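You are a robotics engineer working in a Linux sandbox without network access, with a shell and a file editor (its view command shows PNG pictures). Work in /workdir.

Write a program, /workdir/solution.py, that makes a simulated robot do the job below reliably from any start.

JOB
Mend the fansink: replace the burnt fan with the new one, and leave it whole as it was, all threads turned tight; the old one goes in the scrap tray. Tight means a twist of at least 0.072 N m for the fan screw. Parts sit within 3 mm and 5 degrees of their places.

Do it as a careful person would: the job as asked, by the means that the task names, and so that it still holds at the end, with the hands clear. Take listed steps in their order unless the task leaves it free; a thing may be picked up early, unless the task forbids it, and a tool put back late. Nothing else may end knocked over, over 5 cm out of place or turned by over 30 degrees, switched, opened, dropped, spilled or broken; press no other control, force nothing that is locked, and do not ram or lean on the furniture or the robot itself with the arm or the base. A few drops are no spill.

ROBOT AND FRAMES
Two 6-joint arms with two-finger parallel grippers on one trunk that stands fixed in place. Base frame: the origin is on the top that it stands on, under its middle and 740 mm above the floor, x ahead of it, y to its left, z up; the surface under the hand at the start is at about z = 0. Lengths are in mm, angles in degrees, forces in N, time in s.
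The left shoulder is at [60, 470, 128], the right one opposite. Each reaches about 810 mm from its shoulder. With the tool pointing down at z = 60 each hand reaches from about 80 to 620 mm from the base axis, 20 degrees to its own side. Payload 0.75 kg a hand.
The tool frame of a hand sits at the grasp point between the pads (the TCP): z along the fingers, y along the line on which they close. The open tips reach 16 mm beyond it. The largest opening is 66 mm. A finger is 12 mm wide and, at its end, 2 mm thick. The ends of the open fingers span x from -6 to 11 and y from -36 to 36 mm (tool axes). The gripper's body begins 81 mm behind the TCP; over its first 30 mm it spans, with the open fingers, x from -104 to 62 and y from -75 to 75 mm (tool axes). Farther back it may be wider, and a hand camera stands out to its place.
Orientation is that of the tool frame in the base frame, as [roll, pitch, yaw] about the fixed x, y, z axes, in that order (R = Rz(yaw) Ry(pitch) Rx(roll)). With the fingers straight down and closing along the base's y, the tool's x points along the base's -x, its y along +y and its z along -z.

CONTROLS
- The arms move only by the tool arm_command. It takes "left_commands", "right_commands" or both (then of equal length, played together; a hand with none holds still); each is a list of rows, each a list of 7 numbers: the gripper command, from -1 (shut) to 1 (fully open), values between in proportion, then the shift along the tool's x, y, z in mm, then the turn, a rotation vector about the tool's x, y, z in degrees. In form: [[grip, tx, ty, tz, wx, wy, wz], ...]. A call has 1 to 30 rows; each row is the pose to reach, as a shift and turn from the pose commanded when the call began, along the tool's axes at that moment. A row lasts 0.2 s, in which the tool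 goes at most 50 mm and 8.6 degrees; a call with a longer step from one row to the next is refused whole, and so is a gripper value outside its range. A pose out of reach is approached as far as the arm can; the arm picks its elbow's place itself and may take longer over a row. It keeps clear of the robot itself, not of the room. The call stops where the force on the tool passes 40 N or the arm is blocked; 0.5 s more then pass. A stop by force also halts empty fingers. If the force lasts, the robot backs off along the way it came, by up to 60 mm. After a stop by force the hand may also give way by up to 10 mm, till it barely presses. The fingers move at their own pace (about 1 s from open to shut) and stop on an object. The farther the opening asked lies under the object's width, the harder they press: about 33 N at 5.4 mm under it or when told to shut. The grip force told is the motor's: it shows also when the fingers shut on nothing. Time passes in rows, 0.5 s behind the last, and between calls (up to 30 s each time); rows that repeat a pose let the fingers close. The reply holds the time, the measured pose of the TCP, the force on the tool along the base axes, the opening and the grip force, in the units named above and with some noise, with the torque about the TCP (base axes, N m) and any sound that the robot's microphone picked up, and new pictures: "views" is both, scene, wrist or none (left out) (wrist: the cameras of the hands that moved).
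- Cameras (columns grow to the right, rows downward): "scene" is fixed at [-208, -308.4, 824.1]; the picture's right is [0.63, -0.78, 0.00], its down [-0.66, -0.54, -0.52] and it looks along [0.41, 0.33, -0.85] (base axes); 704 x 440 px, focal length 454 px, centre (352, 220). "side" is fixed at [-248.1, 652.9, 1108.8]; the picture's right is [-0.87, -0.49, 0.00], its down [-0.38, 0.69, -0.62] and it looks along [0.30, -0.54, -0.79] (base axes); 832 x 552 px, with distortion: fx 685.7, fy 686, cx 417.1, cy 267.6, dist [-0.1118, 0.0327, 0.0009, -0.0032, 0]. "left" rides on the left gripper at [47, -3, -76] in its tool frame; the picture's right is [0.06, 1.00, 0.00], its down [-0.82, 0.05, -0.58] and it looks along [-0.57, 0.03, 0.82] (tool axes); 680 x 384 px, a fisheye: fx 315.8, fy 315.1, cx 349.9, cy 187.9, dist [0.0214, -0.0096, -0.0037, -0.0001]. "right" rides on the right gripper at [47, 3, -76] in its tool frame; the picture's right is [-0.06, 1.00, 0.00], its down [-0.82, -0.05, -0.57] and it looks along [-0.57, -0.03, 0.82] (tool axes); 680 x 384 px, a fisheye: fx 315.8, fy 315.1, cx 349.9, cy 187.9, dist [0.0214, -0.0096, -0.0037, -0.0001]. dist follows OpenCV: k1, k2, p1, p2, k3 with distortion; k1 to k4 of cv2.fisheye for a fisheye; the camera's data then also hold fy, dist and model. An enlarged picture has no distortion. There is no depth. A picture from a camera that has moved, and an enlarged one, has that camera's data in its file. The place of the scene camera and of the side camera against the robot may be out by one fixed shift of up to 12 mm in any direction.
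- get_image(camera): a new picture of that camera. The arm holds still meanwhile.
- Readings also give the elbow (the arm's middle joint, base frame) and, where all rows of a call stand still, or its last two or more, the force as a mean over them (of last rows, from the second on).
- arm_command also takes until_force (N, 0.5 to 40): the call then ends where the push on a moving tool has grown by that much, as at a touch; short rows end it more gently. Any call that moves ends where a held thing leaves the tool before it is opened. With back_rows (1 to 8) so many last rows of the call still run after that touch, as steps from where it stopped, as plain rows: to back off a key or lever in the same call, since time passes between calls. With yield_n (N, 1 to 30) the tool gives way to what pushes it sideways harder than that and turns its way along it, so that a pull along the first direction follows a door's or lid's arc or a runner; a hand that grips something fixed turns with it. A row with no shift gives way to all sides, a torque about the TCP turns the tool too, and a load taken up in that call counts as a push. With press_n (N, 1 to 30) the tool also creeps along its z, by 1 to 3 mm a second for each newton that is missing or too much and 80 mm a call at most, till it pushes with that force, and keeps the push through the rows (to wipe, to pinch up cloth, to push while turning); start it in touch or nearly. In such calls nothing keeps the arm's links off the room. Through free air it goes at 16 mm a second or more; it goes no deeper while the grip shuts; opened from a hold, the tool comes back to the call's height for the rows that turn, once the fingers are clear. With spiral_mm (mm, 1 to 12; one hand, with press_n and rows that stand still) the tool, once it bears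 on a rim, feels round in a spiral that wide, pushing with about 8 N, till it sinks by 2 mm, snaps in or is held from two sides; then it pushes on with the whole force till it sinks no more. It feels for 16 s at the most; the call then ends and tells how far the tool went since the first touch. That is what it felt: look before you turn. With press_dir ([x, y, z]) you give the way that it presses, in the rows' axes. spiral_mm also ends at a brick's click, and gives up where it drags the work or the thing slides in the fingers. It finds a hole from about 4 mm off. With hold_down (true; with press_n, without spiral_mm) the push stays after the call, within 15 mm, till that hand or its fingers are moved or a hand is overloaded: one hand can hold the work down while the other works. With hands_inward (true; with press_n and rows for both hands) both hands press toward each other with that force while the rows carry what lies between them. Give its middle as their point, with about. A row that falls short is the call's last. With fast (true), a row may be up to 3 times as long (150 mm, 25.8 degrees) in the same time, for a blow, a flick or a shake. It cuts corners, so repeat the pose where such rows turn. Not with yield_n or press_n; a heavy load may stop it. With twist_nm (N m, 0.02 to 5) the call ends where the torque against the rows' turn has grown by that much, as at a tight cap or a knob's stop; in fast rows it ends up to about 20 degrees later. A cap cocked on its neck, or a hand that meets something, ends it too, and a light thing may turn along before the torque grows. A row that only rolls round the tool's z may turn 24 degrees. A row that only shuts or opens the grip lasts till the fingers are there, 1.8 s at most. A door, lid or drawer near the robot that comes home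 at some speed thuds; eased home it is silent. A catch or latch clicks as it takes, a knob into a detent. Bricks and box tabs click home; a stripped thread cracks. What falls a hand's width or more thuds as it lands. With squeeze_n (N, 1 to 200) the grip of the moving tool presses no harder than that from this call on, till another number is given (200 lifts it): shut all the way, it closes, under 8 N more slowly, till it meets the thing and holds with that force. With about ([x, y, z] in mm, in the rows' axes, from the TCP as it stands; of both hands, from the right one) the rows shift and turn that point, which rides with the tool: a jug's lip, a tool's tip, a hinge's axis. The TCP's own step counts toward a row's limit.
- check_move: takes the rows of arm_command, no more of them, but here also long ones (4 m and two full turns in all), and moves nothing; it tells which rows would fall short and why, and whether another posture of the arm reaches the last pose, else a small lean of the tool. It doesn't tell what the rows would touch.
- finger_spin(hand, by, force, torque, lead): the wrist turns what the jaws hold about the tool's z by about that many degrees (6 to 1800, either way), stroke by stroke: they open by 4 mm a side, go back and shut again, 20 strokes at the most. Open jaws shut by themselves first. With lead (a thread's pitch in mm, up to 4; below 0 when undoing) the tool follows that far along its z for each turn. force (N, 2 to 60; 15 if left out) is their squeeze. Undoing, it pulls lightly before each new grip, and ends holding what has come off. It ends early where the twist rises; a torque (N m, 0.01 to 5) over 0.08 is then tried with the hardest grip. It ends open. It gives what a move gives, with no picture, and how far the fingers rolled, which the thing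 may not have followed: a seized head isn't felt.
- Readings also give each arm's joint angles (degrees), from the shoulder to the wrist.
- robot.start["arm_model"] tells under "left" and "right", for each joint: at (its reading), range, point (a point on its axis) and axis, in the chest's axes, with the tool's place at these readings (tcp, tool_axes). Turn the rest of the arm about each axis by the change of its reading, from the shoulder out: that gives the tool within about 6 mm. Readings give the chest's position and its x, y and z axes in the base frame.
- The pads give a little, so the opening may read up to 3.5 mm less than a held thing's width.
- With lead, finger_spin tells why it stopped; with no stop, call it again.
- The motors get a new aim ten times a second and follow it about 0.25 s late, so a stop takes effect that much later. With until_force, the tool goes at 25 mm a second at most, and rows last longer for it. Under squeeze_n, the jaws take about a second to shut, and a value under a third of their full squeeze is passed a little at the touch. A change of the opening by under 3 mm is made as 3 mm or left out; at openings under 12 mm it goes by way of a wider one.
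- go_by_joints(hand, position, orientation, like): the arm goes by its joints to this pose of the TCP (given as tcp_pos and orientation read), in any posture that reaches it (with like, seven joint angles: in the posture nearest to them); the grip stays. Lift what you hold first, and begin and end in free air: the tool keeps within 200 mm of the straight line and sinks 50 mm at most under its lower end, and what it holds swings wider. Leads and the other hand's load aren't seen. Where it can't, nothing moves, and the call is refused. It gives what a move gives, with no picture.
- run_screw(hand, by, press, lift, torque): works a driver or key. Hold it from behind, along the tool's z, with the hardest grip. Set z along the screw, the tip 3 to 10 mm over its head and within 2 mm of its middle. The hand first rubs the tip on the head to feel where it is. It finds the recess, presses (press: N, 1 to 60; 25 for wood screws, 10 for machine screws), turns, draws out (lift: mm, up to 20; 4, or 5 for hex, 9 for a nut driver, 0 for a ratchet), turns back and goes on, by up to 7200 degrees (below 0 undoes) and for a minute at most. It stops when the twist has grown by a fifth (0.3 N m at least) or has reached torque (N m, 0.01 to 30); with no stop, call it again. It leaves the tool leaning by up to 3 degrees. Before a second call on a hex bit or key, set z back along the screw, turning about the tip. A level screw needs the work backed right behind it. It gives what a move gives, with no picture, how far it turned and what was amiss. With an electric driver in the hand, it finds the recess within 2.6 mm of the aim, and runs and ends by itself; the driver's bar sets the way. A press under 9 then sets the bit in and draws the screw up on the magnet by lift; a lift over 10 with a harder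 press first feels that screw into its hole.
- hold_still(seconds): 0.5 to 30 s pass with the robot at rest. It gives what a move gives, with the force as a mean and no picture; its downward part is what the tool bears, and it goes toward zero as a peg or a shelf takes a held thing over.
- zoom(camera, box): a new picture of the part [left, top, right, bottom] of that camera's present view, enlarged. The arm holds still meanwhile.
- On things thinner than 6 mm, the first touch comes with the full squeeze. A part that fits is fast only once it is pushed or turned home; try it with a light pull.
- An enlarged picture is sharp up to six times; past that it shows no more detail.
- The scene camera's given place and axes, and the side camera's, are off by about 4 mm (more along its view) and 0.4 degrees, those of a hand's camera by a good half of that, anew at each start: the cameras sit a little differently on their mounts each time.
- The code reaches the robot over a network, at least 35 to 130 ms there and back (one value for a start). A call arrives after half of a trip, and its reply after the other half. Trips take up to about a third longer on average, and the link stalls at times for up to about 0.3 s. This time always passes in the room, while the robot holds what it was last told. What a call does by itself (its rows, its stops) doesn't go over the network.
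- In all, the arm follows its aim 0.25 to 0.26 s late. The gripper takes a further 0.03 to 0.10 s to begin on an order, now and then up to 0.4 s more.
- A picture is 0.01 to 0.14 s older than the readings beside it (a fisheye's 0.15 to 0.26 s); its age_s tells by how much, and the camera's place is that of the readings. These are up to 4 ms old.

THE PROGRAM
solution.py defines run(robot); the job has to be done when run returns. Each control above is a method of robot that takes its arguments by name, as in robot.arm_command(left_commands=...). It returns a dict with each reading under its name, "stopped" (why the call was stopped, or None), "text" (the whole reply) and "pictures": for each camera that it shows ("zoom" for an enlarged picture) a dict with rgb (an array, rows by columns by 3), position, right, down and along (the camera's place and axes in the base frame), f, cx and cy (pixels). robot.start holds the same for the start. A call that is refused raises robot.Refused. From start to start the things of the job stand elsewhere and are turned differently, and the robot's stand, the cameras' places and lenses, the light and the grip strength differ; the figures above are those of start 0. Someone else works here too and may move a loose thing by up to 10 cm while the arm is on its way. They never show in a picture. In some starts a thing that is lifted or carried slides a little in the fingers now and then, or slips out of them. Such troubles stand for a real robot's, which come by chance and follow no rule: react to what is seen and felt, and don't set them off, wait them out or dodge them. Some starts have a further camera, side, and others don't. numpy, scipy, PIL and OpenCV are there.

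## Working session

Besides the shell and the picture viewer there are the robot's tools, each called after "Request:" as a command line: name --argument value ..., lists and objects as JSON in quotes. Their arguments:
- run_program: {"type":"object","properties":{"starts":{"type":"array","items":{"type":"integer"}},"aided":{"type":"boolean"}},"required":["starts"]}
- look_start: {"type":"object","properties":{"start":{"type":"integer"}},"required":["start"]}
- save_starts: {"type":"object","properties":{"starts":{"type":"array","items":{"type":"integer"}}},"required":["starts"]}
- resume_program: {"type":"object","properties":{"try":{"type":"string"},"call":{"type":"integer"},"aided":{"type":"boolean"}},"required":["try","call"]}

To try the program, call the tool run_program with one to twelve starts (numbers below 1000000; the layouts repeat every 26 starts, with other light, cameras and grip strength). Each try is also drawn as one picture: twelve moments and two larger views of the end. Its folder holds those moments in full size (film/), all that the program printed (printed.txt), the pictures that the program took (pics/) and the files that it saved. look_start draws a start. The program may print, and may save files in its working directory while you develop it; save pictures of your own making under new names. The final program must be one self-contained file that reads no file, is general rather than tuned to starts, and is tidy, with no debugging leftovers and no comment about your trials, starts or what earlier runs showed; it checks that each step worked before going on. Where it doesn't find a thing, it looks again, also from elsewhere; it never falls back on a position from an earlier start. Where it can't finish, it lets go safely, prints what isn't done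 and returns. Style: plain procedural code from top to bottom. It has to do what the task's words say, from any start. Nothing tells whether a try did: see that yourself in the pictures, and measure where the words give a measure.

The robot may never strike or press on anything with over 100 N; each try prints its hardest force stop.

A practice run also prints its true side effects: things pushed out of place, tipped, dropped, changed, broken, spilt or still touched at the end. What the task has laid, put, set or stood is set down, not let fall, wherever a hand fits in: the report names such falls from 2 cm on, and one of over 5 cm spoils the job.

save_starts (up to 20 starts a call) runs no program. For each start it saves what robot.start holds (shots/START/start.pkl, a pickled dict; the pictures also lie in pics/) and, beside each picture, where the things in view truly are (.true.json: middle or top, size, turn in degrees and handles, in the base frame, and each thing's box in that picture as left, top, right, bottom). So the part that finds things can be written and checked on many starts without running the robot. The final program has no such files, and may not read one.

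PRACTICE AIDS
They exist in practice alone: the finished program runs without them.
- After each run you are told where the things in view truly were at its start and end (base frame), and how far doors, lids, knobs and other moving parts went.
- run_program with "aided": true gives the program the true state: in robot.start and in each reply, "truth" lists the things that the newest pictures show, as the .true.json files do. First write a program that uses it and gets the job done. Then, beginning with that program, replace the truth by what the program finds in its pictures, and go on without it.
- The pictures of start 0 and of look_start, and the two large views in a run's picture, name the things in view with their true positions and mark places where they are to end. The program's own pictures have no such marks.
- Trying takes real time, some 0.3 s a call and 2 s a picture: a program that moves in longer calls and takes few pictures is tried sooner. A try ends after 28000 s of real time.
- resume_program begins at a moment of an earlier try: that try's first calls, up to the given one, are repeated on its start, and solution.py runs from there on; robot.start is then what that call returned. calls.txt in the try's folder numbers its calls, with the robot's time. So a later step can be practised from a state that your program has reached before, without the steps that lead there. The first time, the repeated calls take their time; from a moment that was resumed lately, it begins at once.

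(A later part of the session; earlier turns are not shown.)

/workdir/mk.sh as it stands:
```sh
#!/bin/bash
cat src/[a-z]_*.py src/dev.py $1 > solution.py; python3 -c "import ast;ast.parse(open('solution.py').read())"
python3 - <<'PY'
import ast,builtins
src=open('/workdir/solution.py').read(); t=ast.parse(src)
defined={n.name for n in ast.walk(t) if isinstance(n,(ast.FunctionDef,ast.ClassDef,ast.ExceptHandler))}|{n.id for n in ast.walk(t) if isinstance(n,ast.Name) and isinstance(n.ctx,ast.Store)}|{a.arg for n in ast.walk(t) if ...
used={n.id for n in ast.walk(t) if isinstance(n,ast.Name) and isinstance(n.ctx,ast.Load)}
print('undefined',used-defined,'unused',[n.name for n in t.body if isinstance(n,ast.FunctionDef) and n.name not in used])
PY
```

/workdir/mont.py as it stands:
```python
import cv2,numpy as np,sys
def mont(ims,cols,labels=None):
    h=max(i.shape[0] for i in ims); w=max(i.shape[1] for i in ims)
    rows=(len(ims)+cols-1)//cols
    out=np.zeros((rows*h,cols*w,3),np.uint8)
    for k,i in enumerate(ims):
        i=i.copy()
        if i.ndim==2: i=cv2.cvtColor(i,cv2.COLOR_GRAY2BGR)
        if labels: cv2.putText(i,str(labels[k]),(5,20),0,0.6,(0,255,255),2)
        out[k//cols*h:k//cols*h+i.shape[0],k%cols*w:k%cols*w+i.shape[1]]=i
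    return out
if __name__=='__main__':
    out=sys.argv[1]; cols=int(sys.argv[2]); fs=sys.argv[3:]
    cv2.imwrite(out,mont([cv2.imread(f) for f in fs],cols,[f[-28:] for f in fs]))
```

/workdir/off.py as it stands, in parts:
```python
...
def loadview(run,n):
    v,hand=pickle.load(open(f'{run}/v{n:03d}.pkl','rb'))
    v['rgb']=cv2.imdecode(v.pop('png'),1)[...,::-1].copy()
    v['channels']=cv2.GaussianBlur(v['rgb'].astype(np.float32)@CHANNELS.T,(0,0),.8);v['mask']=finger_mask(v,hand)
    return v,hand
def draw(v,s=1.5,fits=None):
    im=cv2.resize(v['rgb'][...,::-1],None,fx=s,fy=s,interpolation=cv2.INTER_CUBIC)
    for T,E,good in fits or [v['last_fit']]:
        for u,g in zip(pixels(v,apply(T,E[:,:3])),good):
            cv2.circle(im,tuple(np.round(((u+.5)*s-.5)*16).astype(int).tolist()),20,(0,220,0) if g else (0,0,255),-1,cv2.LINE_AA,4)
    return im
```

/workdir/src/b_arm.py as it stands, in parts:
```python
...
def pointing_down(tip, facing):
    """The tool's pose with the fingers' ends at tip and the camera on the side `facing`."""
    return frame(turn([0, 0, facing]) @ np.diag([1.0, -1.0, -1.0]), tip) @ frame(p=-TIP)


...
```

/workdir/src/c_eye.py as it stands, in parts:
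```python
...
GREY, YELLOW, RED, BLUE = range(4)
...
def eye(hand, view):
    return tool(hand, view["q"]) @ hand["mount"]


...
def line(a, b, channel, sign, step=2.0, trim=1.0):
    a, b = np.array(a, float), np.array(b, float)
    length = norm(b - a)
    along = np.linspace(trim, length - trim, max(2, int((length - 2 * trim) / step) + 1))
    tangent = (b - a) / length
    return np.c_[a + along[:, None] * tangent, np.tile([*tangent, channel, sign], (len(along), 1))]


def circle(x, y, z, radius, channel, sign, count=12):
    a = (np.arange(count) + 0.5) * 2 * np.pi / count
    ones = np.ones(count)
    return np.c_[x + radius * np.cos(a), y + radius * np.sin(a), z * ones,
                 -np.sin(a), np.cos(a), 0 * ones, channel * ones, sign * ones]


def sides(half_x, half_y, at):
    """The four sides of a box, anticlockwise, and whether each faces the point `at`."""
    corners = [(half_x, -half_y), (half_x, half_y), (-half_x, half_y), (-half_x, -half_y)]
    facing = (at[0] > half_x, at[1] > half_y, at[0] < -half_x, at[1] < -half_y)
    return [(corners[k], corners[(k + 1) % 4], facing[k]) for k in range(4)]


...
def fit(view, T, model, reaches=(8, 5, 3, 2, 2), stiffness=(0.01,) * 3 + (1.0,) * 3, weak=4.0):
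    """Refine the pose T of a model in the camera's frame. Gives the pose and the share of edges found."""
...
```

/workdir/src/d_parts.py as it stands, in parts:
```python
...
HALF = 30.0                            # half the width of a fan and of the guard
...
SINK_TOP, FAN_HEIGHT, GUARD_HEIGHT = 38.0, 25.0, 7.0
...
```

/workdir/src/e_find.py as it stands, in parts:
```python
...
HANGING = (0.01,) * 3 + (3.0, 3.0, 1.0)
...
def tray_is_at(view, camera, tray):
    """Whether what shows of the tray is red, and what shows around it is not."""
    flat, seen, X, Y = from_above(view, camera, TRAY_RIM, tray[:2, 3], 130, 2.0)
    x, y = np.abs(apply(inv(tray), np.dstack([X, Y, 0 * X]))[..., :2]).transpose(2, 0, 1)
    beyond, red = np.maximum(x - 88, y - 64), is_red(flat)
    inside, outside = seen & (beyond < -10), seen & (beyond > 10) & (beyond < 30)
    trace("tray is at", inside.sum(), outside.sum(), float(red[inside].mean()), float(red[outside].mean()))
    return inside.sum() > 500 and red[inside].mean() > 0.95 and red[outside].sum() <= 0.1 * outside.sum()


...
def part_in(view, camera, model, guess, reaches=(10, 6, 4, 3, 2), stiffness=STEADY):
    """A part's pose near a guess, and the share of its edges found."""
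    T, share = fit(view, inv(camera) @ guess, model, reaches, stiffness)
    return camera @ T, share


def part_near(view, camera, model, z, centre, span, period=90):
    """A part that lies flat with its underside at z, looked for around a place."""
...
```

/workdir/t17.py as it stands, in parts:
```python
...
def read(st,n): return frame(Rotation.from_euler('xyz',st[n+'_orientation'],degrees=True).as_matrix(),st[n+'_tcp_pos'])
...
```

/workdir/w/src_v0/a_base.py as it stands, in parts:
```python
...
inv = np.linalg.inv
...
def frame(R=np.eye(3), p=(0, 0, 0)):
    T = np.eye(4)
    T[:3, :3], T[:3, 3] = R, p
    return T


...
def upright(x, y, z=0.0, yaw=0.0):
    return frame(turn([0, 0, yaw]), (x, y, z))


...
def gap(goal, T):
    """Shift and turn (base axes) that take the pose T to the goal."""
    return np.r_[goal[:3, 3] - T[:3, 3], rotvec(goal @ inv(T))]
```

```bash
cd /workdir && cat src/g_carry.py src/h_job.py src/dev.py; cat t29.py; cat off.py
```

```text
# ---------------------------------------------------------------- taking, carrying and fitting parts

class Lost(Trouble):
    """A part is no longer where the hand expects it."""


def grasp_pose(part, height, facing):
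    """The tool astride a square part, with the fingers' ends at this height over its underside."""
    facing = facing + wrap(yaw_of(part) - facing, 90)
    return pointing_down(apply(part, (0, 0, height)), facing) @ frame(p=(-2, 0, 0))


def holds_part(hand):
    return hand["grip"] < 0 and 2 * HALF - 5 < hand["width"] < 2 * HALF + 3


def check_hold(hand):
    if not holds_part(hand):
        raise Lost("a part slipped out of the fingers")


def take(hand, part, model, extent, height, facing=180, play=1.5):
    """Take a part by two sides. Gives the load: its model, its extent in z and its pose in the tool frame."""
    bottom, top = extent
    roll(hand, OPENING)
    for _ in range(3):
        travel(hand, grasp_pose(part, top + 10, facing), step=20)
        view = look(hand)
        seen, share = part_in(view, eye(hand, view), model, part, (14, 9, 6, 4, 3, 2))
        trace("take", share, gap(seen, part))
        if share < 0.5:
            raise Lost("a part is not where it was")
        shift, part = norm(gap(seen, part)), levelled(seen, seen[2, 3])
        if shift < 5:
            break
    for z, room in ((top + 6, 3.0), (height, play)):
        goal = grasp_pose(part, z, facing)
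        settle(hand, goal, across=0.9, height=room, angle=1.0)
        miss = apply(goal, TIP) - tip_of(hand)
        if norm(miss[:2]) > 2.5 or abs(miss[2]) > 2 * room:
            break
    else:
        roll(hand, 0)
    if not holds_part(hand):
        roll(hand, OPENING)
        rise(hand, part[2, 3] + top + 30, step=6)
        raise Lost("the fingers missed a part")
    load = {"model": model, "top": top, "bottom": bottom, "pose": inv(tool(hand)) @ part}
    see_load(hand, load)
    return load


def see_load(hand, load):
    """Measure how a part sits in the fingers. Gives the view."""
    check_hold(hand)
    view = look(hand)
    check_hold(hand)
    pose, share = part_in(view, hand["mount"], load["model"], load["pose"], stiffness=HANGING)
    trace("load", share, gap(pose, load["pose"]), truths("finger guard", "new fan", "burnt fan", "fan screw"))
    if share > 0.35:
        load["pose"] = pose
    return view


def without_load(hand, load, view):
    edge = HALF + 2.5
    return hide_box(view, inv(hand["mount"]) @ load["pose"], (-edge, -edge, load["bottom"] - 1), (edge, edge, load["top"] + 4))


def load_at(hand, load):
    return tool(hand) @ load["pose"]


def steer(hand, load, place, above, **limits):
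    """Nudge a held part to a height above a place. Tells whether it got there."""
    point = apply(load["pose"], (0, 0, load["bottom"]))
    there = settle(hand, shifted(place, (0, 0, above)) @ inv(load["pose"]), point, **limits)
    check_hold(hand)
    return there


def carry(hand, load, place, above, step=25.0):
    travel(hand, shifted(place, (0, 0, above)) @ inv(load["pose"]), step)
    check_hold(hand)


def draw_off(hand, load, by):
    """Lift a held part straight up off pins or screws."""
    place = load_at(hand, load)
    steer(hand, load, place, by, across=1.0, height=2.5, angle=1.2, pace=4.0, tries=5)


def release(hand, clear):
    roll(hand, OPENING)
    settle(hand, shifted(tool(hand), (0, 0, clear)), across=1.5, height=4.0, angle=2.0, pace=5.0, tries=3)
    rise(hand, tip_of(hand)[2] + 25)


def fit_on(hand, load, jig, place, touch):
    """Lower a held part onto its place on the jig; its holes or screws meet theirs at the height `touch` above it."""
    carry(hand, load, place, touch + 9)
    for attempt in range(5):
        view = without_load(hand, load, see_load(hand, load))
        if not locate(hand, jig, view, steady=True):
            carry(hand, load, place, touch + 25)
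            continue
        if norm(gap(place, load_at(hand, load))[:2]) > 5:
            carry(hand, load, place, touch + 7)
        steer(hand, load, place, touch + 2.5, across=0.5, height=1.0, angle=0.6)
        before = load["pose"]
        see_load(hand, load)
        if norm(gap(before, load["pose"])) > 0.7:
            continue
        entered = steer(hand, load, place, touch - 4.5, across=0.6, height=1.2, pace=1.5, tries=5) \
            or gap(place, load_at(hand, load))[2] > 3 - touch
        trace("entered", entered, gap(place, load_at(hand, load)), hand["force"])
        if entered:
            steer(hand, load, place, 7.5, across=0.7, height=1.5, tries=5)
            steer(hand, load, place, 0, across=0.9, height=0.6, pace=2.0, tries=4)
            see_load(hand, load)
            trace("home", gap(place, load_at(hand, load)), hand["force"])
            if gap(place, load_at(hand, load))[2] > -2:
                release(hand, load["top"] - apply(inv(load["pose"]), TIP)[2] + 4)
                return
        steer(hand, load, place, touch + 6, across=1.5, height=2.5, tries=4)
    raise Trouble("a part does not go onto its place")


# ---------------------------------------------------------------- the job

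def park(hand):
    rise(hand, 130)
    travel(hand, pointing_down((120, 270 if hand["name"] == "left" else -270, 250), 180))


def on_jig(hand, jig, view, model, z):
    """The pose of a part that sits on the jig with its underside at z, or None."""
    part, share = part_in(view, eye(hand, view), model, jig @ upright(0, 0, z))
    off = gap(part, jig @ upright(0, 0, z))
    trace("on jig", model.__name__, share, off)
    return levelled(part, z) if share > 0.45 and norm(off[:3]) < 2.5 and norm(off[3:]) < 3 else None


def square_with(place, part):
    """A place turned by quarter turns to suit a square part."""
    return place @ upright(0, 0, 0, 90 * round(wrap(yaw_of(part) - yaw_of(place)) / 90))


def scrap_old_fan(hand, jig):
    """Set the burnt fan, with the guard and the loose screws on it, in the tray. Gives where the guard lies."""
    over_jig(hand, jig, 125, 10, 30)
    tray = seek(hand, "scrap tray", tray_edges, 0, 0.7, 180)
    guard = on_jig(hand, jig, over_jig(hand, jig, 95), guard_edges, FAN_TOP)
    if guard is None:
        raise Trouble("the guard is not in its place")
    load = take(hand, guard, guard_edges, (-FAN_HEIGHT, GUARD_HEIGHT), -12)
    draw_off(hand, load, PIN_TOP - SINK_TOP + 3)
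    rise(hand, tip_of(hand)[2] + 12)
    view = see_load(hand, load)
    trace("fins", part_in(view, eye(hand, view), fin_edges, load_at(hand, load) @ upright(0, 0, -FAN_TOP), (4, 3, 2), SEATED)[1])
    for attempt in range(4):
        place = upright(*tray[:2, 3], TRAY_FLOOR + FAN_HEIGHT, yaw_of(load_at(hand, load)))
        carry(hand, load, place, 70)
        view = without_load(hand, load, see_load(hand, load))
        if tray_is_at(view, eye(hand, view), tray):
            break
        tray = seek(hand, "scrap tray", tray_edges, 0, 0.7, 180, lambda view: without_load(hand, load, view))
    else:
        raise Trouble("the scrap tray is not where it was seen")
    carry(hand, load, place, 10, step=12)
    see_load(hand, load)
    steer(hand, load, place, -2, across=3, height=1.0, angle=1.0, tries=3)
    guard = load_at(hand, load)
    trace("set down", gap(place, guard), hand["force"])
    release(hand, 22)
    return guard


def fit_new_fan(hand, jig):
    """Put the new fan on the heat sink's pins. Gives its pose there."""
    over_jig(hand, jig, 95)
    for _ in range(4):
        try:
            roll(hand, OPENING)
            fan = seek(hand, "new fan", fan_edges, 0, 0.75)
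            travel(hand, grasp_pose(fan, 85, 180))
            view = look(hand)
            fan, share = part_near(view, eye(hand, view), fan_edges, 0, fan[:2, 3], 40)
            trace("fan", share, fan[:3, 3])
            if share < 0.7:
                continue
            load = take(hand, fan, fan_edges, (0, FAN_HEIGHT), 13)
            rise(hand, PIN_TOP + 28)
            fit_on(hand, load, jig, square_with(jig @ upright(0, 0, SINK_TOP), fan), PIN_TOP - SINK_TOP)
        except Lost as trouble:
            trace("LOST", trouble)
            rise(hand, 110)
        fan = on_jig(hand, jig, over_jig(hand, jig, 95), fan_edges, SINK_TOP)
        if fan is not None:
            return fan
    raise Trouble("the new fan does not get onto the heat sink")


def return_guard(hand, jig, guard, fan):
    """Lift the guard, with the screws hanging in it, off the burnt fan and onto the new one."""
    travel(hand, grasp_pose(guard, 45, 180))
    view = look(hand)
    guard, share = part_near(view, eye(hand, view), guard_edges, guard[2, 3], guard[:2, 3], 40)
    trace("guard", share, guard[:3, 3])
    if share < 0.5:
        raise Trouble("the guard was not found")
    load = take(hand, guard, guard_edges, (0, GUARD_HEIGHT), 2.2, play=0.6)
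    draw_off(hand, load, 30)
    hanging = SCREW_LENGTH - GUARD_HEIGHT
    fit_on(hand, load, jig, square_with(shifted(fan, (0, 0, FAN_HEIGHT)), guard), hanging)
    if on_jig(hand, jig, over_jig(hand, jig, 105), guard_edges, FAN_TOP) is None:
        raise Trouble("the guard does not sit on the new fan")


def run(robot):
    left, right = new_hand(robot, "left"), new_hand(robot, "right")
    to_do = ["undo the screws", "put the burnt fan in the scrap tray", "fit the new fan", "put the guard back",
             "tighten the screws"]
    try:
        for hand in (left, right):
            rise(hand, 322, step=35)
        travel(left, lookouts(left)[0])
        calibrate_mount(left, look(left, WIDE_BOX))
        jig, view = find_jig(right)
        guard = on_jig(right, jig, view, guard_edges, FAN_TOP)
        if guard is None:
            raise Trouble("no fansink sits in the jig")
        corners = screwed_corners(view, eye(right, view), guard)
        for corner in corners:
            undo(right, new_screw(jig, corner, 0.0))
        park(right)
        to_do.pop(0)
        save("s1.pkl", left, right, jig, corners)
        guard = scrap_old_fan(left, jig)
        park(left)
        to_do.pop(0)
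        save("s2.pkl", left, right, jig, corners, guard)
        fan = fit_new_fan(right, jig)
        park(right)
        to_do.pop(0)
        save("s3.pkl", left, right, jig, corners, guard, fan)
        return_guard(left, jig, guard, fan)
        park(left)
        to_do.pop(0)
        save("s4.pkl", left, right, jig, corners)
        over_jig(right, jig, 110)
        for corner in corners:
            tighten(right, new_screw(jig, corner, THREAD_DEPTH))
        if on_jig(right, jig, over_jig(right, jig, 110), guard_edges, FAN_TOP) is None:
            raise Trouble("the fansink does not sit straight in its jig")
        park(right)
        print("The fansink is mended.")
    except (Trouble, robot.Refused) as trouble:
        trace("TROUBLE", trouble)
        print(f"Stopped: {trouble}. Not done: {', '.join(to_do)}.")


import pickle
np.set_printoptions(precision=2, suppress=True, linewidth=200)
DEV = {"log": open("log.txt", "w"), "n": 0, "last": {}, "calls": 0}


def trace(*a):
    print(*[round(x, 2) if isinstance(x, float) else x for x in a], file=DEV["log"], flush=True)


def note(hand, reply):
    DEV["last"] = reply
    extra = [l for l in reply["text"].split("\n") if not l.startswith(("left", "right", "chest", "time", "truth"))]
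    if reply["stopped"] or any(extra):
        trace("NOTE t", reply["time"], hand["name"], "tip", tip_of(hand), "w", hand["width"], reply["stopped"], str(extra)[:300])


def truths(*names):
    return [(t["name"][-5:], *map(int, t["centre"]), int(t["yaw"]), t["tilt"]) for t in DEV["last"].get("truth", []) if t["name"] in names and "centre" in t]


def record(hand, view):
    DEV["n"] += 1
    trace("look", DEV["n"], "t", DEV["last"].get("time"), hand["name"], "tip", tip_of(hand), "facing", yaw_of(tool(hand)), "w", hand["width"])
    keep = {k: v for k, v in view.items() if k not in ("channels", "mask", "rgb")}
    keep["png"] = cv2.imencode(".png", view["rgb"][..., ::-1])[1]
    pickle.dump((keep, {k: v for k, v in hand.items() if k != "robot"}), open("v%03d.pkl" % DEV["n"], "wb"))


def save(name, *things):
    trace("SAVE", name, "t", DEV["last"].get("time"))
    pickle.dump([{k: v for k, v in t.items() if k != "robot"} if isinstance(t, dict) else t for t in things], open(name, "wb"))
from off import *
for run in sorted(glob.glob('runs/019_start*')):
    L=open(run+'/log.txt').read().split('\n')
    for l in L:
        if l.startswith('look'): n=int(l.split()[1])
        if l.startswith('seek scrap'): a=l.replace('[',' ').replace(']',' ').split(); tray=upright(float(a[4]),float(a[5]),0,float(a[7]))
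        if l.startswith('tray'):
            v,h=loadview(run,n); held=inv(pointing_down((0,0,0),180))@upright(-2,0,12)
            m=hide_box(v,inv(h['mount'])@held,(-33,-33,-26),(33,33,11))
            print(run,n,tray_is_at(m,eye(h,v),tray))
        if l.startswith('guard 0') and '] [' not in l:
            v,h=loadview(run,n); a=l.replace('[',' ').replace(']',' ').split()
            G,s=part_near(v,eye(h,v),guard_edges,29,(float(a[2])+12,float(a[3])-20),40); print('   guard',s,G[:3,3],l)
import pickle,glob,os,sys
def load(*parts):
    ns={}
    exec(''.join(open(f'src/{p}.py').read() for p in parts),ns)
    ns['trace']=lambda *a:print(*a); ns['record']=lambda *a:None
    ns['np'].set_printoptions(precision=2,suppress=True,linewidth=200)
    return ns
globals().update(load(*[os.path.basename(f)[:-3] for f in sorted(glob.glob('src/[a-z]_*.py'))]))
def loadview(run,n):
    v,hand=pickle.load(open(f'{run}/v{n:03d}.pkl','rb'))
    v['rgb']=cv2.imdecode(v.pop('png'),1)[...,::-1].copy()
    v['channels']=cv2.GaussianBlur(v['rgb'].astype(np.float32)@CHANNELS.T,(0,0),.8);v['mask']=finger_mask(v,hand)
    return v,hand
def draw(v,s=1.5,fits=None):
    im=cv2.resize(v['rgb'][...,::-1],None,fx=s,fy=s,interpolation=cv2.INTER_CUBIC)
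    for T,E,good in fits or [v['last_fit']]:
        for u,g in zip(pixels(v,apply(T,E[:,:3])),good):
            cv2.circle(im,tuple(np.round(((u+.5)*s-.5)*16).astype(int).tolist()),20,(0,220,0) if g else (0,0,255),-1,cv2.LINE_AA,4)
    return im
```

```bash
cd /workdir && python3 t29.py 2>&1 | tail -30; grep -n "def guard_edges" -A8 w/src_v0/d_parts.py; cat sv.py; cat lg.py
```

```text
tray is at 1302 671 0.8732718894009217 0.5007451564828614
runs/019_start0 20 False
tray is at 1370 508 1.0 0.0
runs/019_start0 22 True
   guard 0.4067796610169492 [131.11 237.23  27.53] guard 0.89 [133.12 237.23  27.6 ]
tray is at 1194 591 0.9891122278056952 0.005076142131979695
runs/019_start1 20 True
   guard 0.4449152542372881 [ 91.45 215.57  27.53] guard 0.87 [ 93.71 215.78  27.57]
tray is at 1241 640 0.7058823529411765 0.0
runs/019_start2 20 False
tray is at 1348 735 0.9955489614243324 0.15918367346938775
runs/019_start3 21 False
   guard 0.4915254237288136 [ 15.53 179.69  28.7 ] guard 0.91 [ 18.02 179.85  28.7 ]
tray is at 1186 545 0.9747048903878583 0.1926605504587156
runs/019_start4 21 False
tray is at 1263 341 1.0 0.0967741935483871
runs/019_start4 23 True
tray is at 1203 406 1.0 0.11083743842364532
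runs/019_start4 25 False
tray is at 1209 394 1.0 0.08883248730964467
runs/019_start4 27 True
tray is at 1306 620 1.0 0.008064516129032258
runs/019_start6 22 True
   guard 0.4703389830508475 [ 57.6  198.57  29.58] guard 0.93 [ 59.91 198.58  29.6 ]
30:def guard_edges(at, ground=1):
31-    """The guard; ground is 1 over something darker than itself and -1 over something brighter."""
32-    top = GUARD_HEIGHT
33-    edges = [line((*a, top), (*b, top), GREY, 0 if facing else -1, 2.5, 2) for a, b, facing in sides(HALF, HALF, at)]
34-    edges.append(circle(0, 0, top, 27.85, GREY, -ground, 40))
35-    for radius in (7, 14, 21):
36-        edges += [circle(0, 0, top - 0.1, radius - 0.62, GREY, -ground, radius + 5),
37-                  circle(0, 0, top - 0.1, radius + 0.62, GREY, ground, radius + 5)]
38-    return np.vstack(edges)
import sys
from off import *
import mont
run=sys.argv[1]; ims=[];ns=[int(a) for a in sys.argv[3:]]
for n in ns:
    v,h=loadview(run,n); ims.append(v['rgb'][...,::-1].copy())
cv2.imwrite('w/a.png',mont.mont(ims,int(sys.argv[2]),ns))
import sys,re
run=sys.argv[1]; a=sys.argv[2] if len(sys.argv)>2 else ''; b=sys.argv[3] if len(sys.argv)>3 else None
skip=sys.argv[4].split(',') if len(sys.argv)>4 else []
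L=open(f'runs/{run}/log.txt').read().split('\n'); on=not a; n=0; last=''
for l in L:
    if a and a in l: on=True
    if not on: continue
    if l.startswith('  settle'):
        n+=1; last=re.search(r'\[.*?\]',l).group(0); continue
    if any(l.startswith(s) for s in skip): continue
    l=re.sub(r' +',' ',l).replace('[ ','[').replace(' ]',']').replace("'",'').replace('tip in jig','tij')
    if l.startswith('look'): l=' '.join(l.split()[:4]) if '-v' not in skip else l
    print((f'<{n} {re.sub(" +"," ",last)}> ' if n else '')+l[:230],end=' ' if l.startswith('look') else '\n'); n=0
    if b and b in l: break
```

```bash
cd /workdir && cat > t30.py <<'E'
from off import *
import mont
ims=[]
for run in sorted(glob.glob('runs/019_start*')):
    L=open(run+'/log.txt').read().split('\n')
    for l in L:
        if l.startswith('look'): n=int(l.split()[1])
        if l.startswith('guard 0') and '] [' not in l:
            v,h=loadview(run,n); a=l.replace('[',' ').replace(']',' ').split()
            G,s=part_near(v,eye(h,v),guard_edges,29,(float(a[2])+12,float(a[3])-20),40); print(run,n,'   guard',s,G[:3,3],l)
            G,s=part_in(v,eye(h,v),guard_edges,G,(2,2))
            ims.append(draw(v,1.2))
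cv2.imwrite('w/a.png',mont.mont(ims,2,list(range(len(ims)))))
E
python3 t30.py
```

```text
runs/019_start0 33    guard 0.4067796610169492 [131.11 237.23  27.53] guard 0.89 [133.12 237.23  27.6 ]
runs/019_start1 31    guard 0.4449152542372881 [ 91.45 215.57  27.53] guard 0.87 [ 93.71 215.78  27.57]
runs/019_start3 32    guard 0.4915254237288136 [ 15.53 179.69  28.7 ] guard 0.91 [ 18.02 179.85  28.7 ]
runs/019_start6 33    guard 0.4703389830508475 [ 57.6  198.57  29.58] guard 0.93 [ 59.91 198.58  29.6 ]
```

View /workdir/w/a.png

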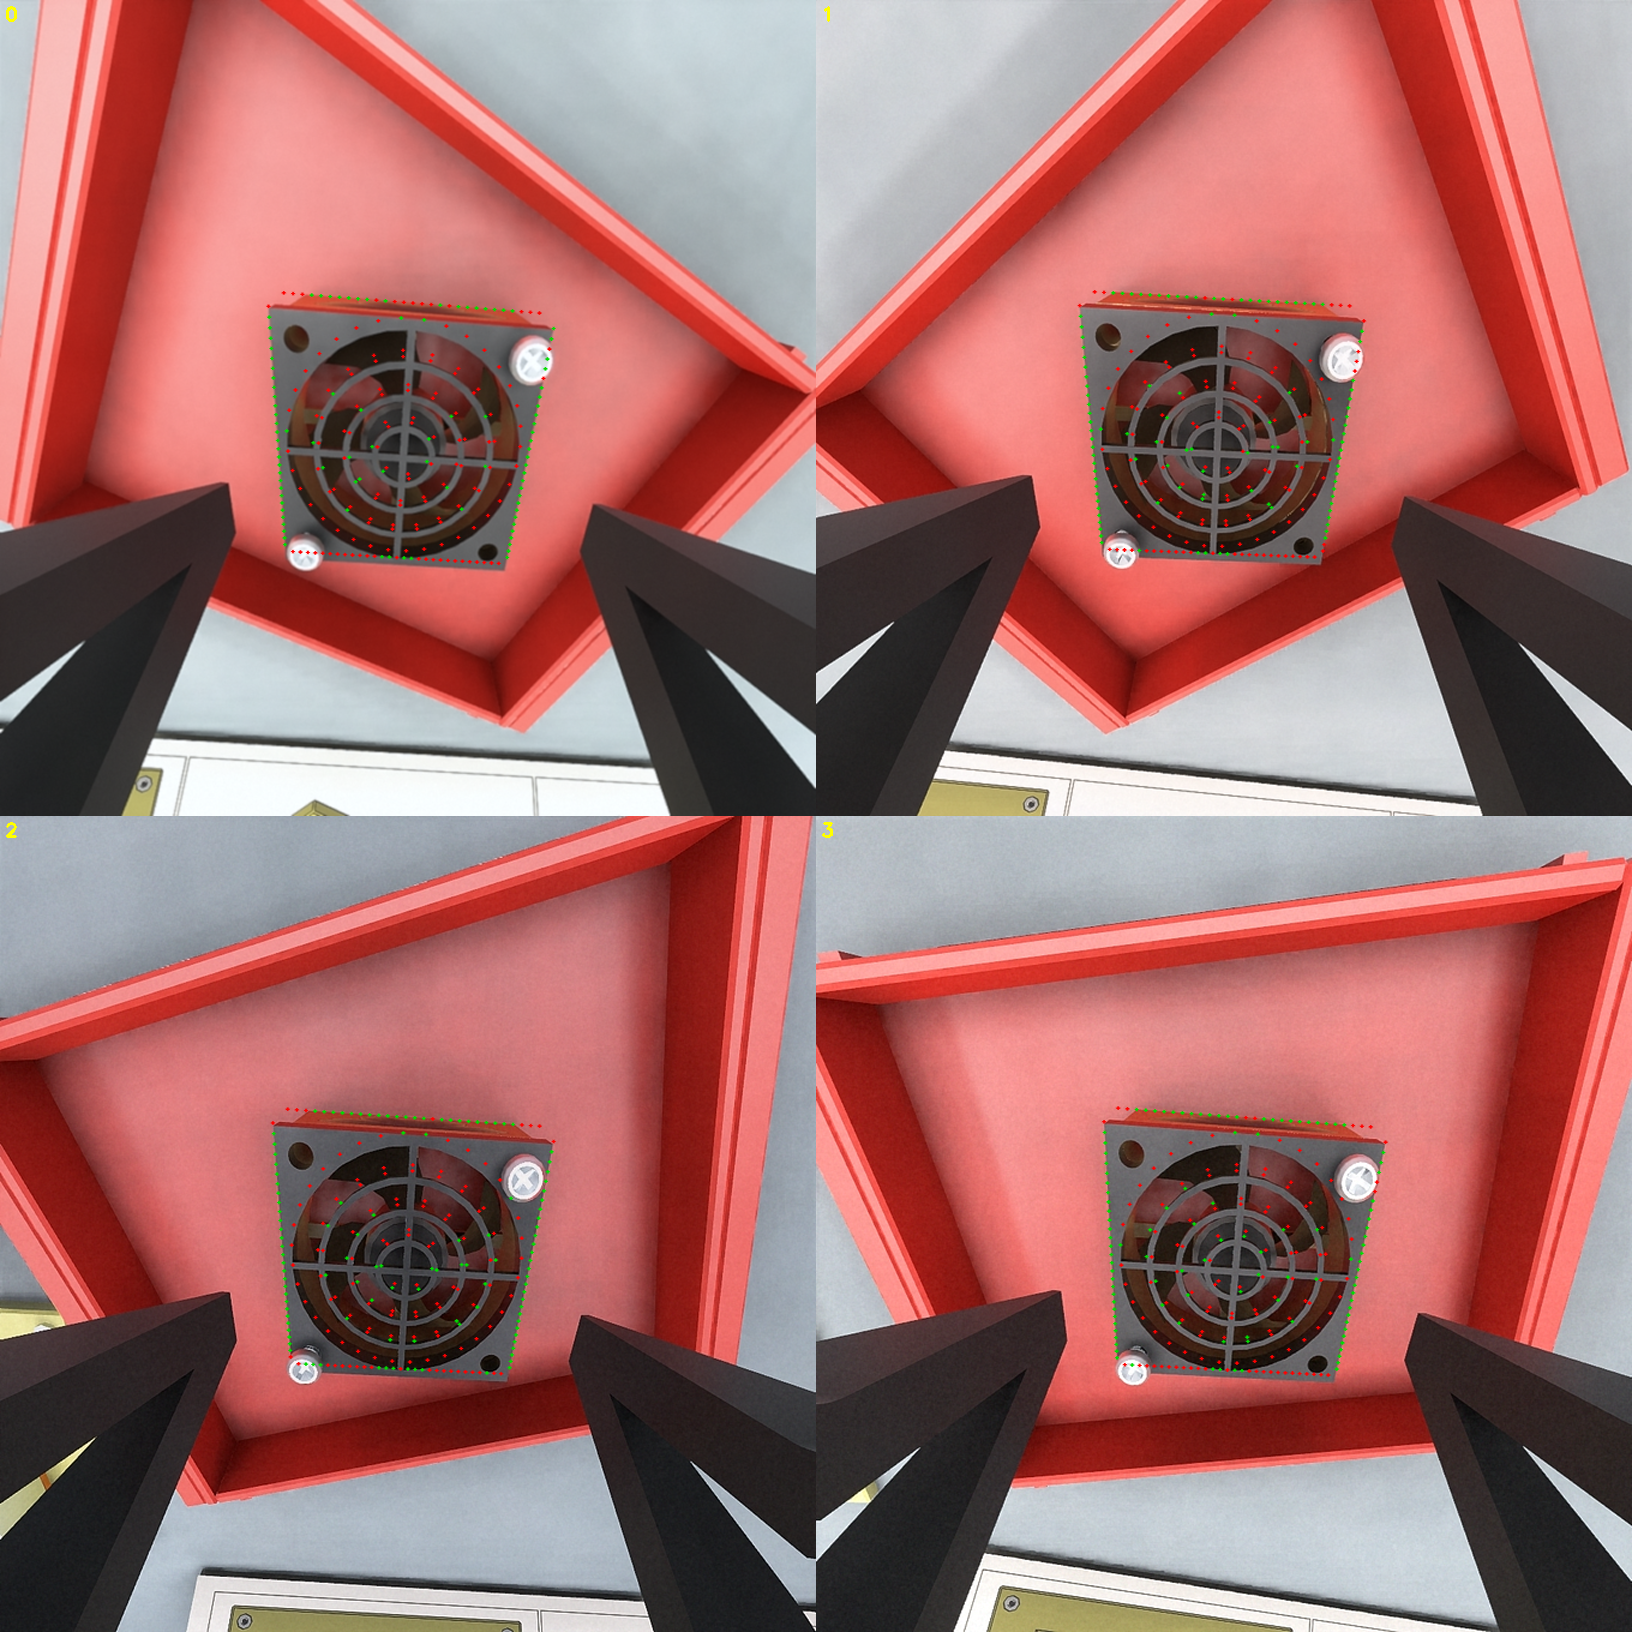

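```bash
cd /workdir && python3 - <<'E'
s=open('src/e_find.py').read()
old='''    T, share = fit(view, inv(camera) @ guess, model, reaches, stiffness)
    return camera @ T, share
'''
new='''    first = fit(view, inv(camera) @ guess, model, reaches, stiffness)
    beside = [fit(view, first[0] @ frame(p=shift), model, (5, 3, 2, 2), stiffness)
              for shift in ((2.3, 0, 0), (-2.3, 0, 0), (0, 2.3, 0), (0, -2.3, 0)) if first[1] < 0.75]
    T, share = max([first] + beside, key=lambda f: f[1])
    return camera @ T, share
'''
assert old in s
s=s.replace(old,new).replace("red[outside].sum() <= 0.1 * outside.sum()","red[outside].sum() <= 0.25 * outside.sum()")
open('src/e_find.py','w').write(s)
E
cat > t31.py <<'E'
from off import *
import mont,time
def old_guard(at, ground=1):
    top = GUARD_HEIGHT
    edges = [line((*a, top), (*b, top), GREY, 0 if facing else -1, 2.5, 2) for a, b, facing in sides(HALF, HALF, at)]
    edges.append(circle(0, 0, top, 27.85, GREY, -ground, 40))
    for radius in (7, 14, 21):
        edges += [circle(0, 0, top - 0.1, radius - 0.62, GREY, -ground, radius + 5),
                  circle(0, 0, top - 0.1, radius + 0.62, GREY, ground, radius + 5)]
    return np.vstack(edges)
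ims=[]
for run in sorted(glob.glob('runs/019_start*')):
    L=open(run+'/log.txt').read().split('\n'); phase=0
    for l in L:
        if l.startswith('SAVE'): phase+=1
        if l.startswith('look'): n=int(l.split()[1])
        if l.startswith('guard 0') and '] [' not in l:
            v,h=loadview(run,n); a=l.replace('[',' ').replace(']',' ').split()
            t=time.time(); G,s=part_near(v,eye(h,v),guard_edges,29,(float(a[2])+12,float(a[3])-20),40); print(run,n,'   guard',round(s,2),G[:3,3],l, time.time()-t)
        if l.startswith('load') and phase in (1,3):
            v,h=loadview(run,n)
            held=inv(pointing_down((0,0,0),180))@upright(-2,0,12 if phase==1 else -2.2)
            out=[]
            for m in (old_guard,guard_edges):
                P,s=part_in(v,h['mount'],m,held,(14,9,6,4,3,2),HANGING); out+= [round(s,2),gap(P,held)]
            print(run[-6:],n,phase,*out)
            if run[-1] in '03' and phase==3: 
                part_in(v,h['mount'],guard_edges,P,(2,2),HANGING); fit(v,inv(h['mount'])@P,guard_edges,(2,2),HANGING); ims.append(draw(v,0.8))
cv2.imwrite('w/a.png',mont.mont(ims,3,list(range(len(ims)))))
E
python3 t31.py
```

```text
start0 18 1 0.67 [-0.46  0.03  0.82  0.11 -0.05 -0.04] 0.8 [-0.47  0.03  0.82  0.11 -0.   -0.04]
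start0 19 1 0.64 [-0.54  0.04  0.8   0.09  0.01 -0.06] 0.81 [-0.54  0.03  0.81  0.05  0.02 -0.07]
start0 20 1 0.62 [-0.46  0.08  0.69  0.32  0.11  0.04] 0.81 [-0.56  0.04  0.81  0.19  0.06 -0.06]
start0 22 1 0.6 [-0.53  0.05  0.79  0.17  0.04 -0.03] 0.77 [-0.58  0.04  0.83  0.14  0.04 -0.08]
start0 23 1 0.63 [-0.53  0.03  0.79  0.2  -0.01 -0.01] 0.68 [-0.59  0.03  0.84  0.15  0.05 -0.06]
runs/019_start0 33    guard 0.91 [133.23 237.22  27.48] guard 0.89 [133.12 237.23  27.6 ] 0.2579014301300049
start0 35 3 0.77 [-0.45  0.08 -0.35 -0.22  0.04 -0.11] 0.79 [-0.56  0.08 -0.28 -0.35  0.2  -0.11]
start0 36 3 0.39 [ 0.54  0.05 -1.09 -0.27 -1.03 -0.05] 0.84 [-0.57  0.07 -0.24 -0.41  0.06 -0.15]
start0 37 3 0.37 [ 0.51  0.09 -1.09 -0.22 -0.95 -0.08] 0.86 [-0.58  0.07 -0.22 -0.44  0.05 -0.16]
start0 38 3 0.4 [ 1.14  0.3  -2.48 -0.28  0.66 -0.08] 0.74 [-0.56  0.09 -0.32 -0.34  0.06 -0.11]
start1 18 1 0.68 [-0.06  0.38  1.61 -0.39  0.09 -0.16] 0.79 [-0.07  0.35  1.62 -0.51  0.07 -0.18]
start1 19 1 0.67 [-0.04  0.41  1.6  -0.51  0.11 -0.2 ] 0.83 [-0.04  0.41  1.6  -0.5   0.12 -0.18]
start1 20 1 0.65 [-0.06  0.42  1.6  -0.47  0.06 -0.16] 0.82 [-0.07  0.42  1.6  -0.52  0.09 -0.17]
start1 21 1 0.62 [-0.03  0.42  1.57 -0.37  0.11 -0.16] 0.7 [-0.09  0.43  1.61 -0.34  0.17 -0.18]
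runs/019_start1 31    guard 0.88 [ 93.8  215.79  27.47] guard 0.87 [ 93.71 215.78  27.57] 0.29976940155029297
start1 33 3 0.74 [ 0.2   0.12  0.58 -0.62  0.04  0.07] 0.77 [ 0.14  0.12  0.62 -0.58  0.14  0.09]
start1 34 3 0.47 [ 0.15  0.12  0.62 -0.76 -0.03  0.07] 0.79 [ 0.14  0.11  0.62 -0.87  0.01  0.06]
start1 35 3 0.29 [-1.1   0.19  1.39 -0.46  1.44  0.09] 0.8 [ 0.14  0.11  0.63 -0.83 -0.01  0.05]
start1 36 3 0.42 [ 1.01  0.12  0.07 -0.59 -1.06  0.19] 0.78 [ 0.13  0.13  0.68 -0.8  -0.    0.07]
start2 18 1 0.67 [-0.62 -0.05  0.28 -0.57  0.08 -0.06] 0.8 [-0.64 -0.06  0.31 -0.63  0.04 -0.1 ]
start2 19 1 0.63 [-0.69 -0.05  0.29 -0.55  0.07 -0.15] 0.84 [-0.72 -0.06  0.3  -0.61  0.13 -0.16]
start2 20 1 0.44 [ 0.69  0.14 -0.76 -0.23 -0.66 -0.  ] 0.76 [-0.73 -0.08  0.32 -0.64  0.08 -0.18]
start2 21 1 0.59 [-0.63 -0.03  0.24 -0.33  0.03 -0.16] 0.63 [-0.73 -0.05  0.29 -0.44  0.18 -0.14]
start3 19 1 0.67 [-0.11 -0.09 -1.08 -0.4   0.11 -0.17] 0.77 [-0.16 -0.11 -1.03 -0.46  0.08 -0.22]
start3 20 1 0.65 [-0.36 -0.14 -1.04 -0.47  0.05 -0.22] 0.83 [-0.38 -0.13 -1.04 -0.46  0.07 -0.2 ]
start3 21 1 0.73 [-0.39 -0.12 -0.98 -0.49 -0.04 -0.21] 0.82 [-0.38 -0.13 -1.02 -0.47  0.07 -0.2 ]
start3 22 1 0.65 [-0.34 -0.13 -1.04 -0.41  0.08 -0.2 ] 0.68 [-0.38 -0.13 -1.02 -0.35  0.11 -0.18]
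runs/019_start3 32    guard 0.89 [ 18.1  179.85  28.61] guard 0.91 [ 18.02 179.85  28.7 ] 0.3089172840118408
start3 34 3 0.77 [ 0.01  0.12 -0.38 -0.47  0.14  0.06] 0.73 [-0.07  0.13 -0.34 -0.43  0.21  0.03]
start3 35 3 0.43 [ 1.02  0.1  -1.09 -0.45 -1.2   0.1 ] 0.84 [-0.01  0.12 -0.37 -0.64  0.1   0.02]
start3 36 3 0.44 [ 1.03  0.09 -1.12 -0.4  -1.14  0.17] 0.83 [-0.02  0.12 -0.37 -0.66  0.09  0.01]
start3 37 3 0.44 [ 1.18  0.19 -1.42 -0.28 -0.8   0.33] 0.79 [-0.01  0.12 -0.38 -0.68  0.11  0.06]
start4 19 1 0.66 [-0.01  0.43  1.71 -0.67  0.19  0.1 ] 0.74 [-0.01  0.44  1.67 -0.67  0.33  0.15]
start4 20 1 0.62 [ 0.02  0.42  1.73 -0.69  0.16 -0.16] 0.79 [-0.01  0.41  1.73 -0.75  0.21 -0.17]
start4 21 1 0.59 [ 0.    0.48  1.8  -0.47  0.03 -0.08] 0.79 [-0.01  0.45  1.78 -0.6   0.11 -0.12]
start4 23 1 0.62 [ 0.03  0.41  1.76 -0.67  0.14 -0.17] 0.81 [-0.    0.41  1.77 -0.7   0.19 -0.17]
start4 25 1 0.61 [ 0.03  0.41  1.8  -0.68  0.14 -0.17] 0.8 [-0.01  0.42  1.8  -0.66  0.18 -0.16]
start4 27 1 0.61 [ 0.03  0.41  1.83 -0.64  0.14 -0.15] 0.81 [-0.01  0.41  1.84 -0.68  0.17 -0.15]
start6 20 1 0.7 [ 0.   -0.11 -0.45 -0.55  0.05  0.08] 0.8 [-0.02 -0.12 -0.46 -0.6   0.07  0.09]
start6 21 1 0.66 [-0.01 -0.11 -0.45 -0.49  0.08  0.09] 0.83 [-0.02 -0.12 -0.45 -0.55  0.06  0.09]
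start6 22 1 0.68 [ 0.01 -0.11 -0.45 -0.48  0.04  0.08] 0.83 [-0.01 -0.13 -0.45 -0.57  0.06  0.09]
start6 23 1 0.64 [ 0.02 -0.12 -0.46 -0.49  0.1   0.09] 0.67 [-0.01 -0.13 -0.44 -0.52  0.09  0.1 ]
runs/019_start6 33    guard 0.92 [ 59.97 198.58  29.52] guard 0.93 [ 59.91 198.58  29.6 ] 0.42774415016174316
start6 35 3 0.75 [ 0.49  0.09 -0.2  -0.44  0.07  0.15] 0.74 [ 0.43  0.1  -0.15 -0.48  0.12  0.11]
start6 36 3 0.43 [ 1.42  0.04 -0.91 -0.15 -0.91  0.28] 0.8 [ 0.46  0.07 -0.17 -0.74 -0.01  0.13]
start6 37 3 0.42 [ 1.36 -0.1  -0.89 -0.02 -0.79  0.55] 0.81 [ 0.44  0.08 -0.16 -0.7   0.    0.11]
start6 38 3 0.42 [ 1.9  -0.62 -2.12 -0.56  0.51  0.14] 0.75 [ 0.46  0.1  -0.19 -0.57  0.07  0.15]
```

```bash
cd /workdir && ./mk.sh
```

```text
undefined set() unused ['tilt_of', 'run']
```

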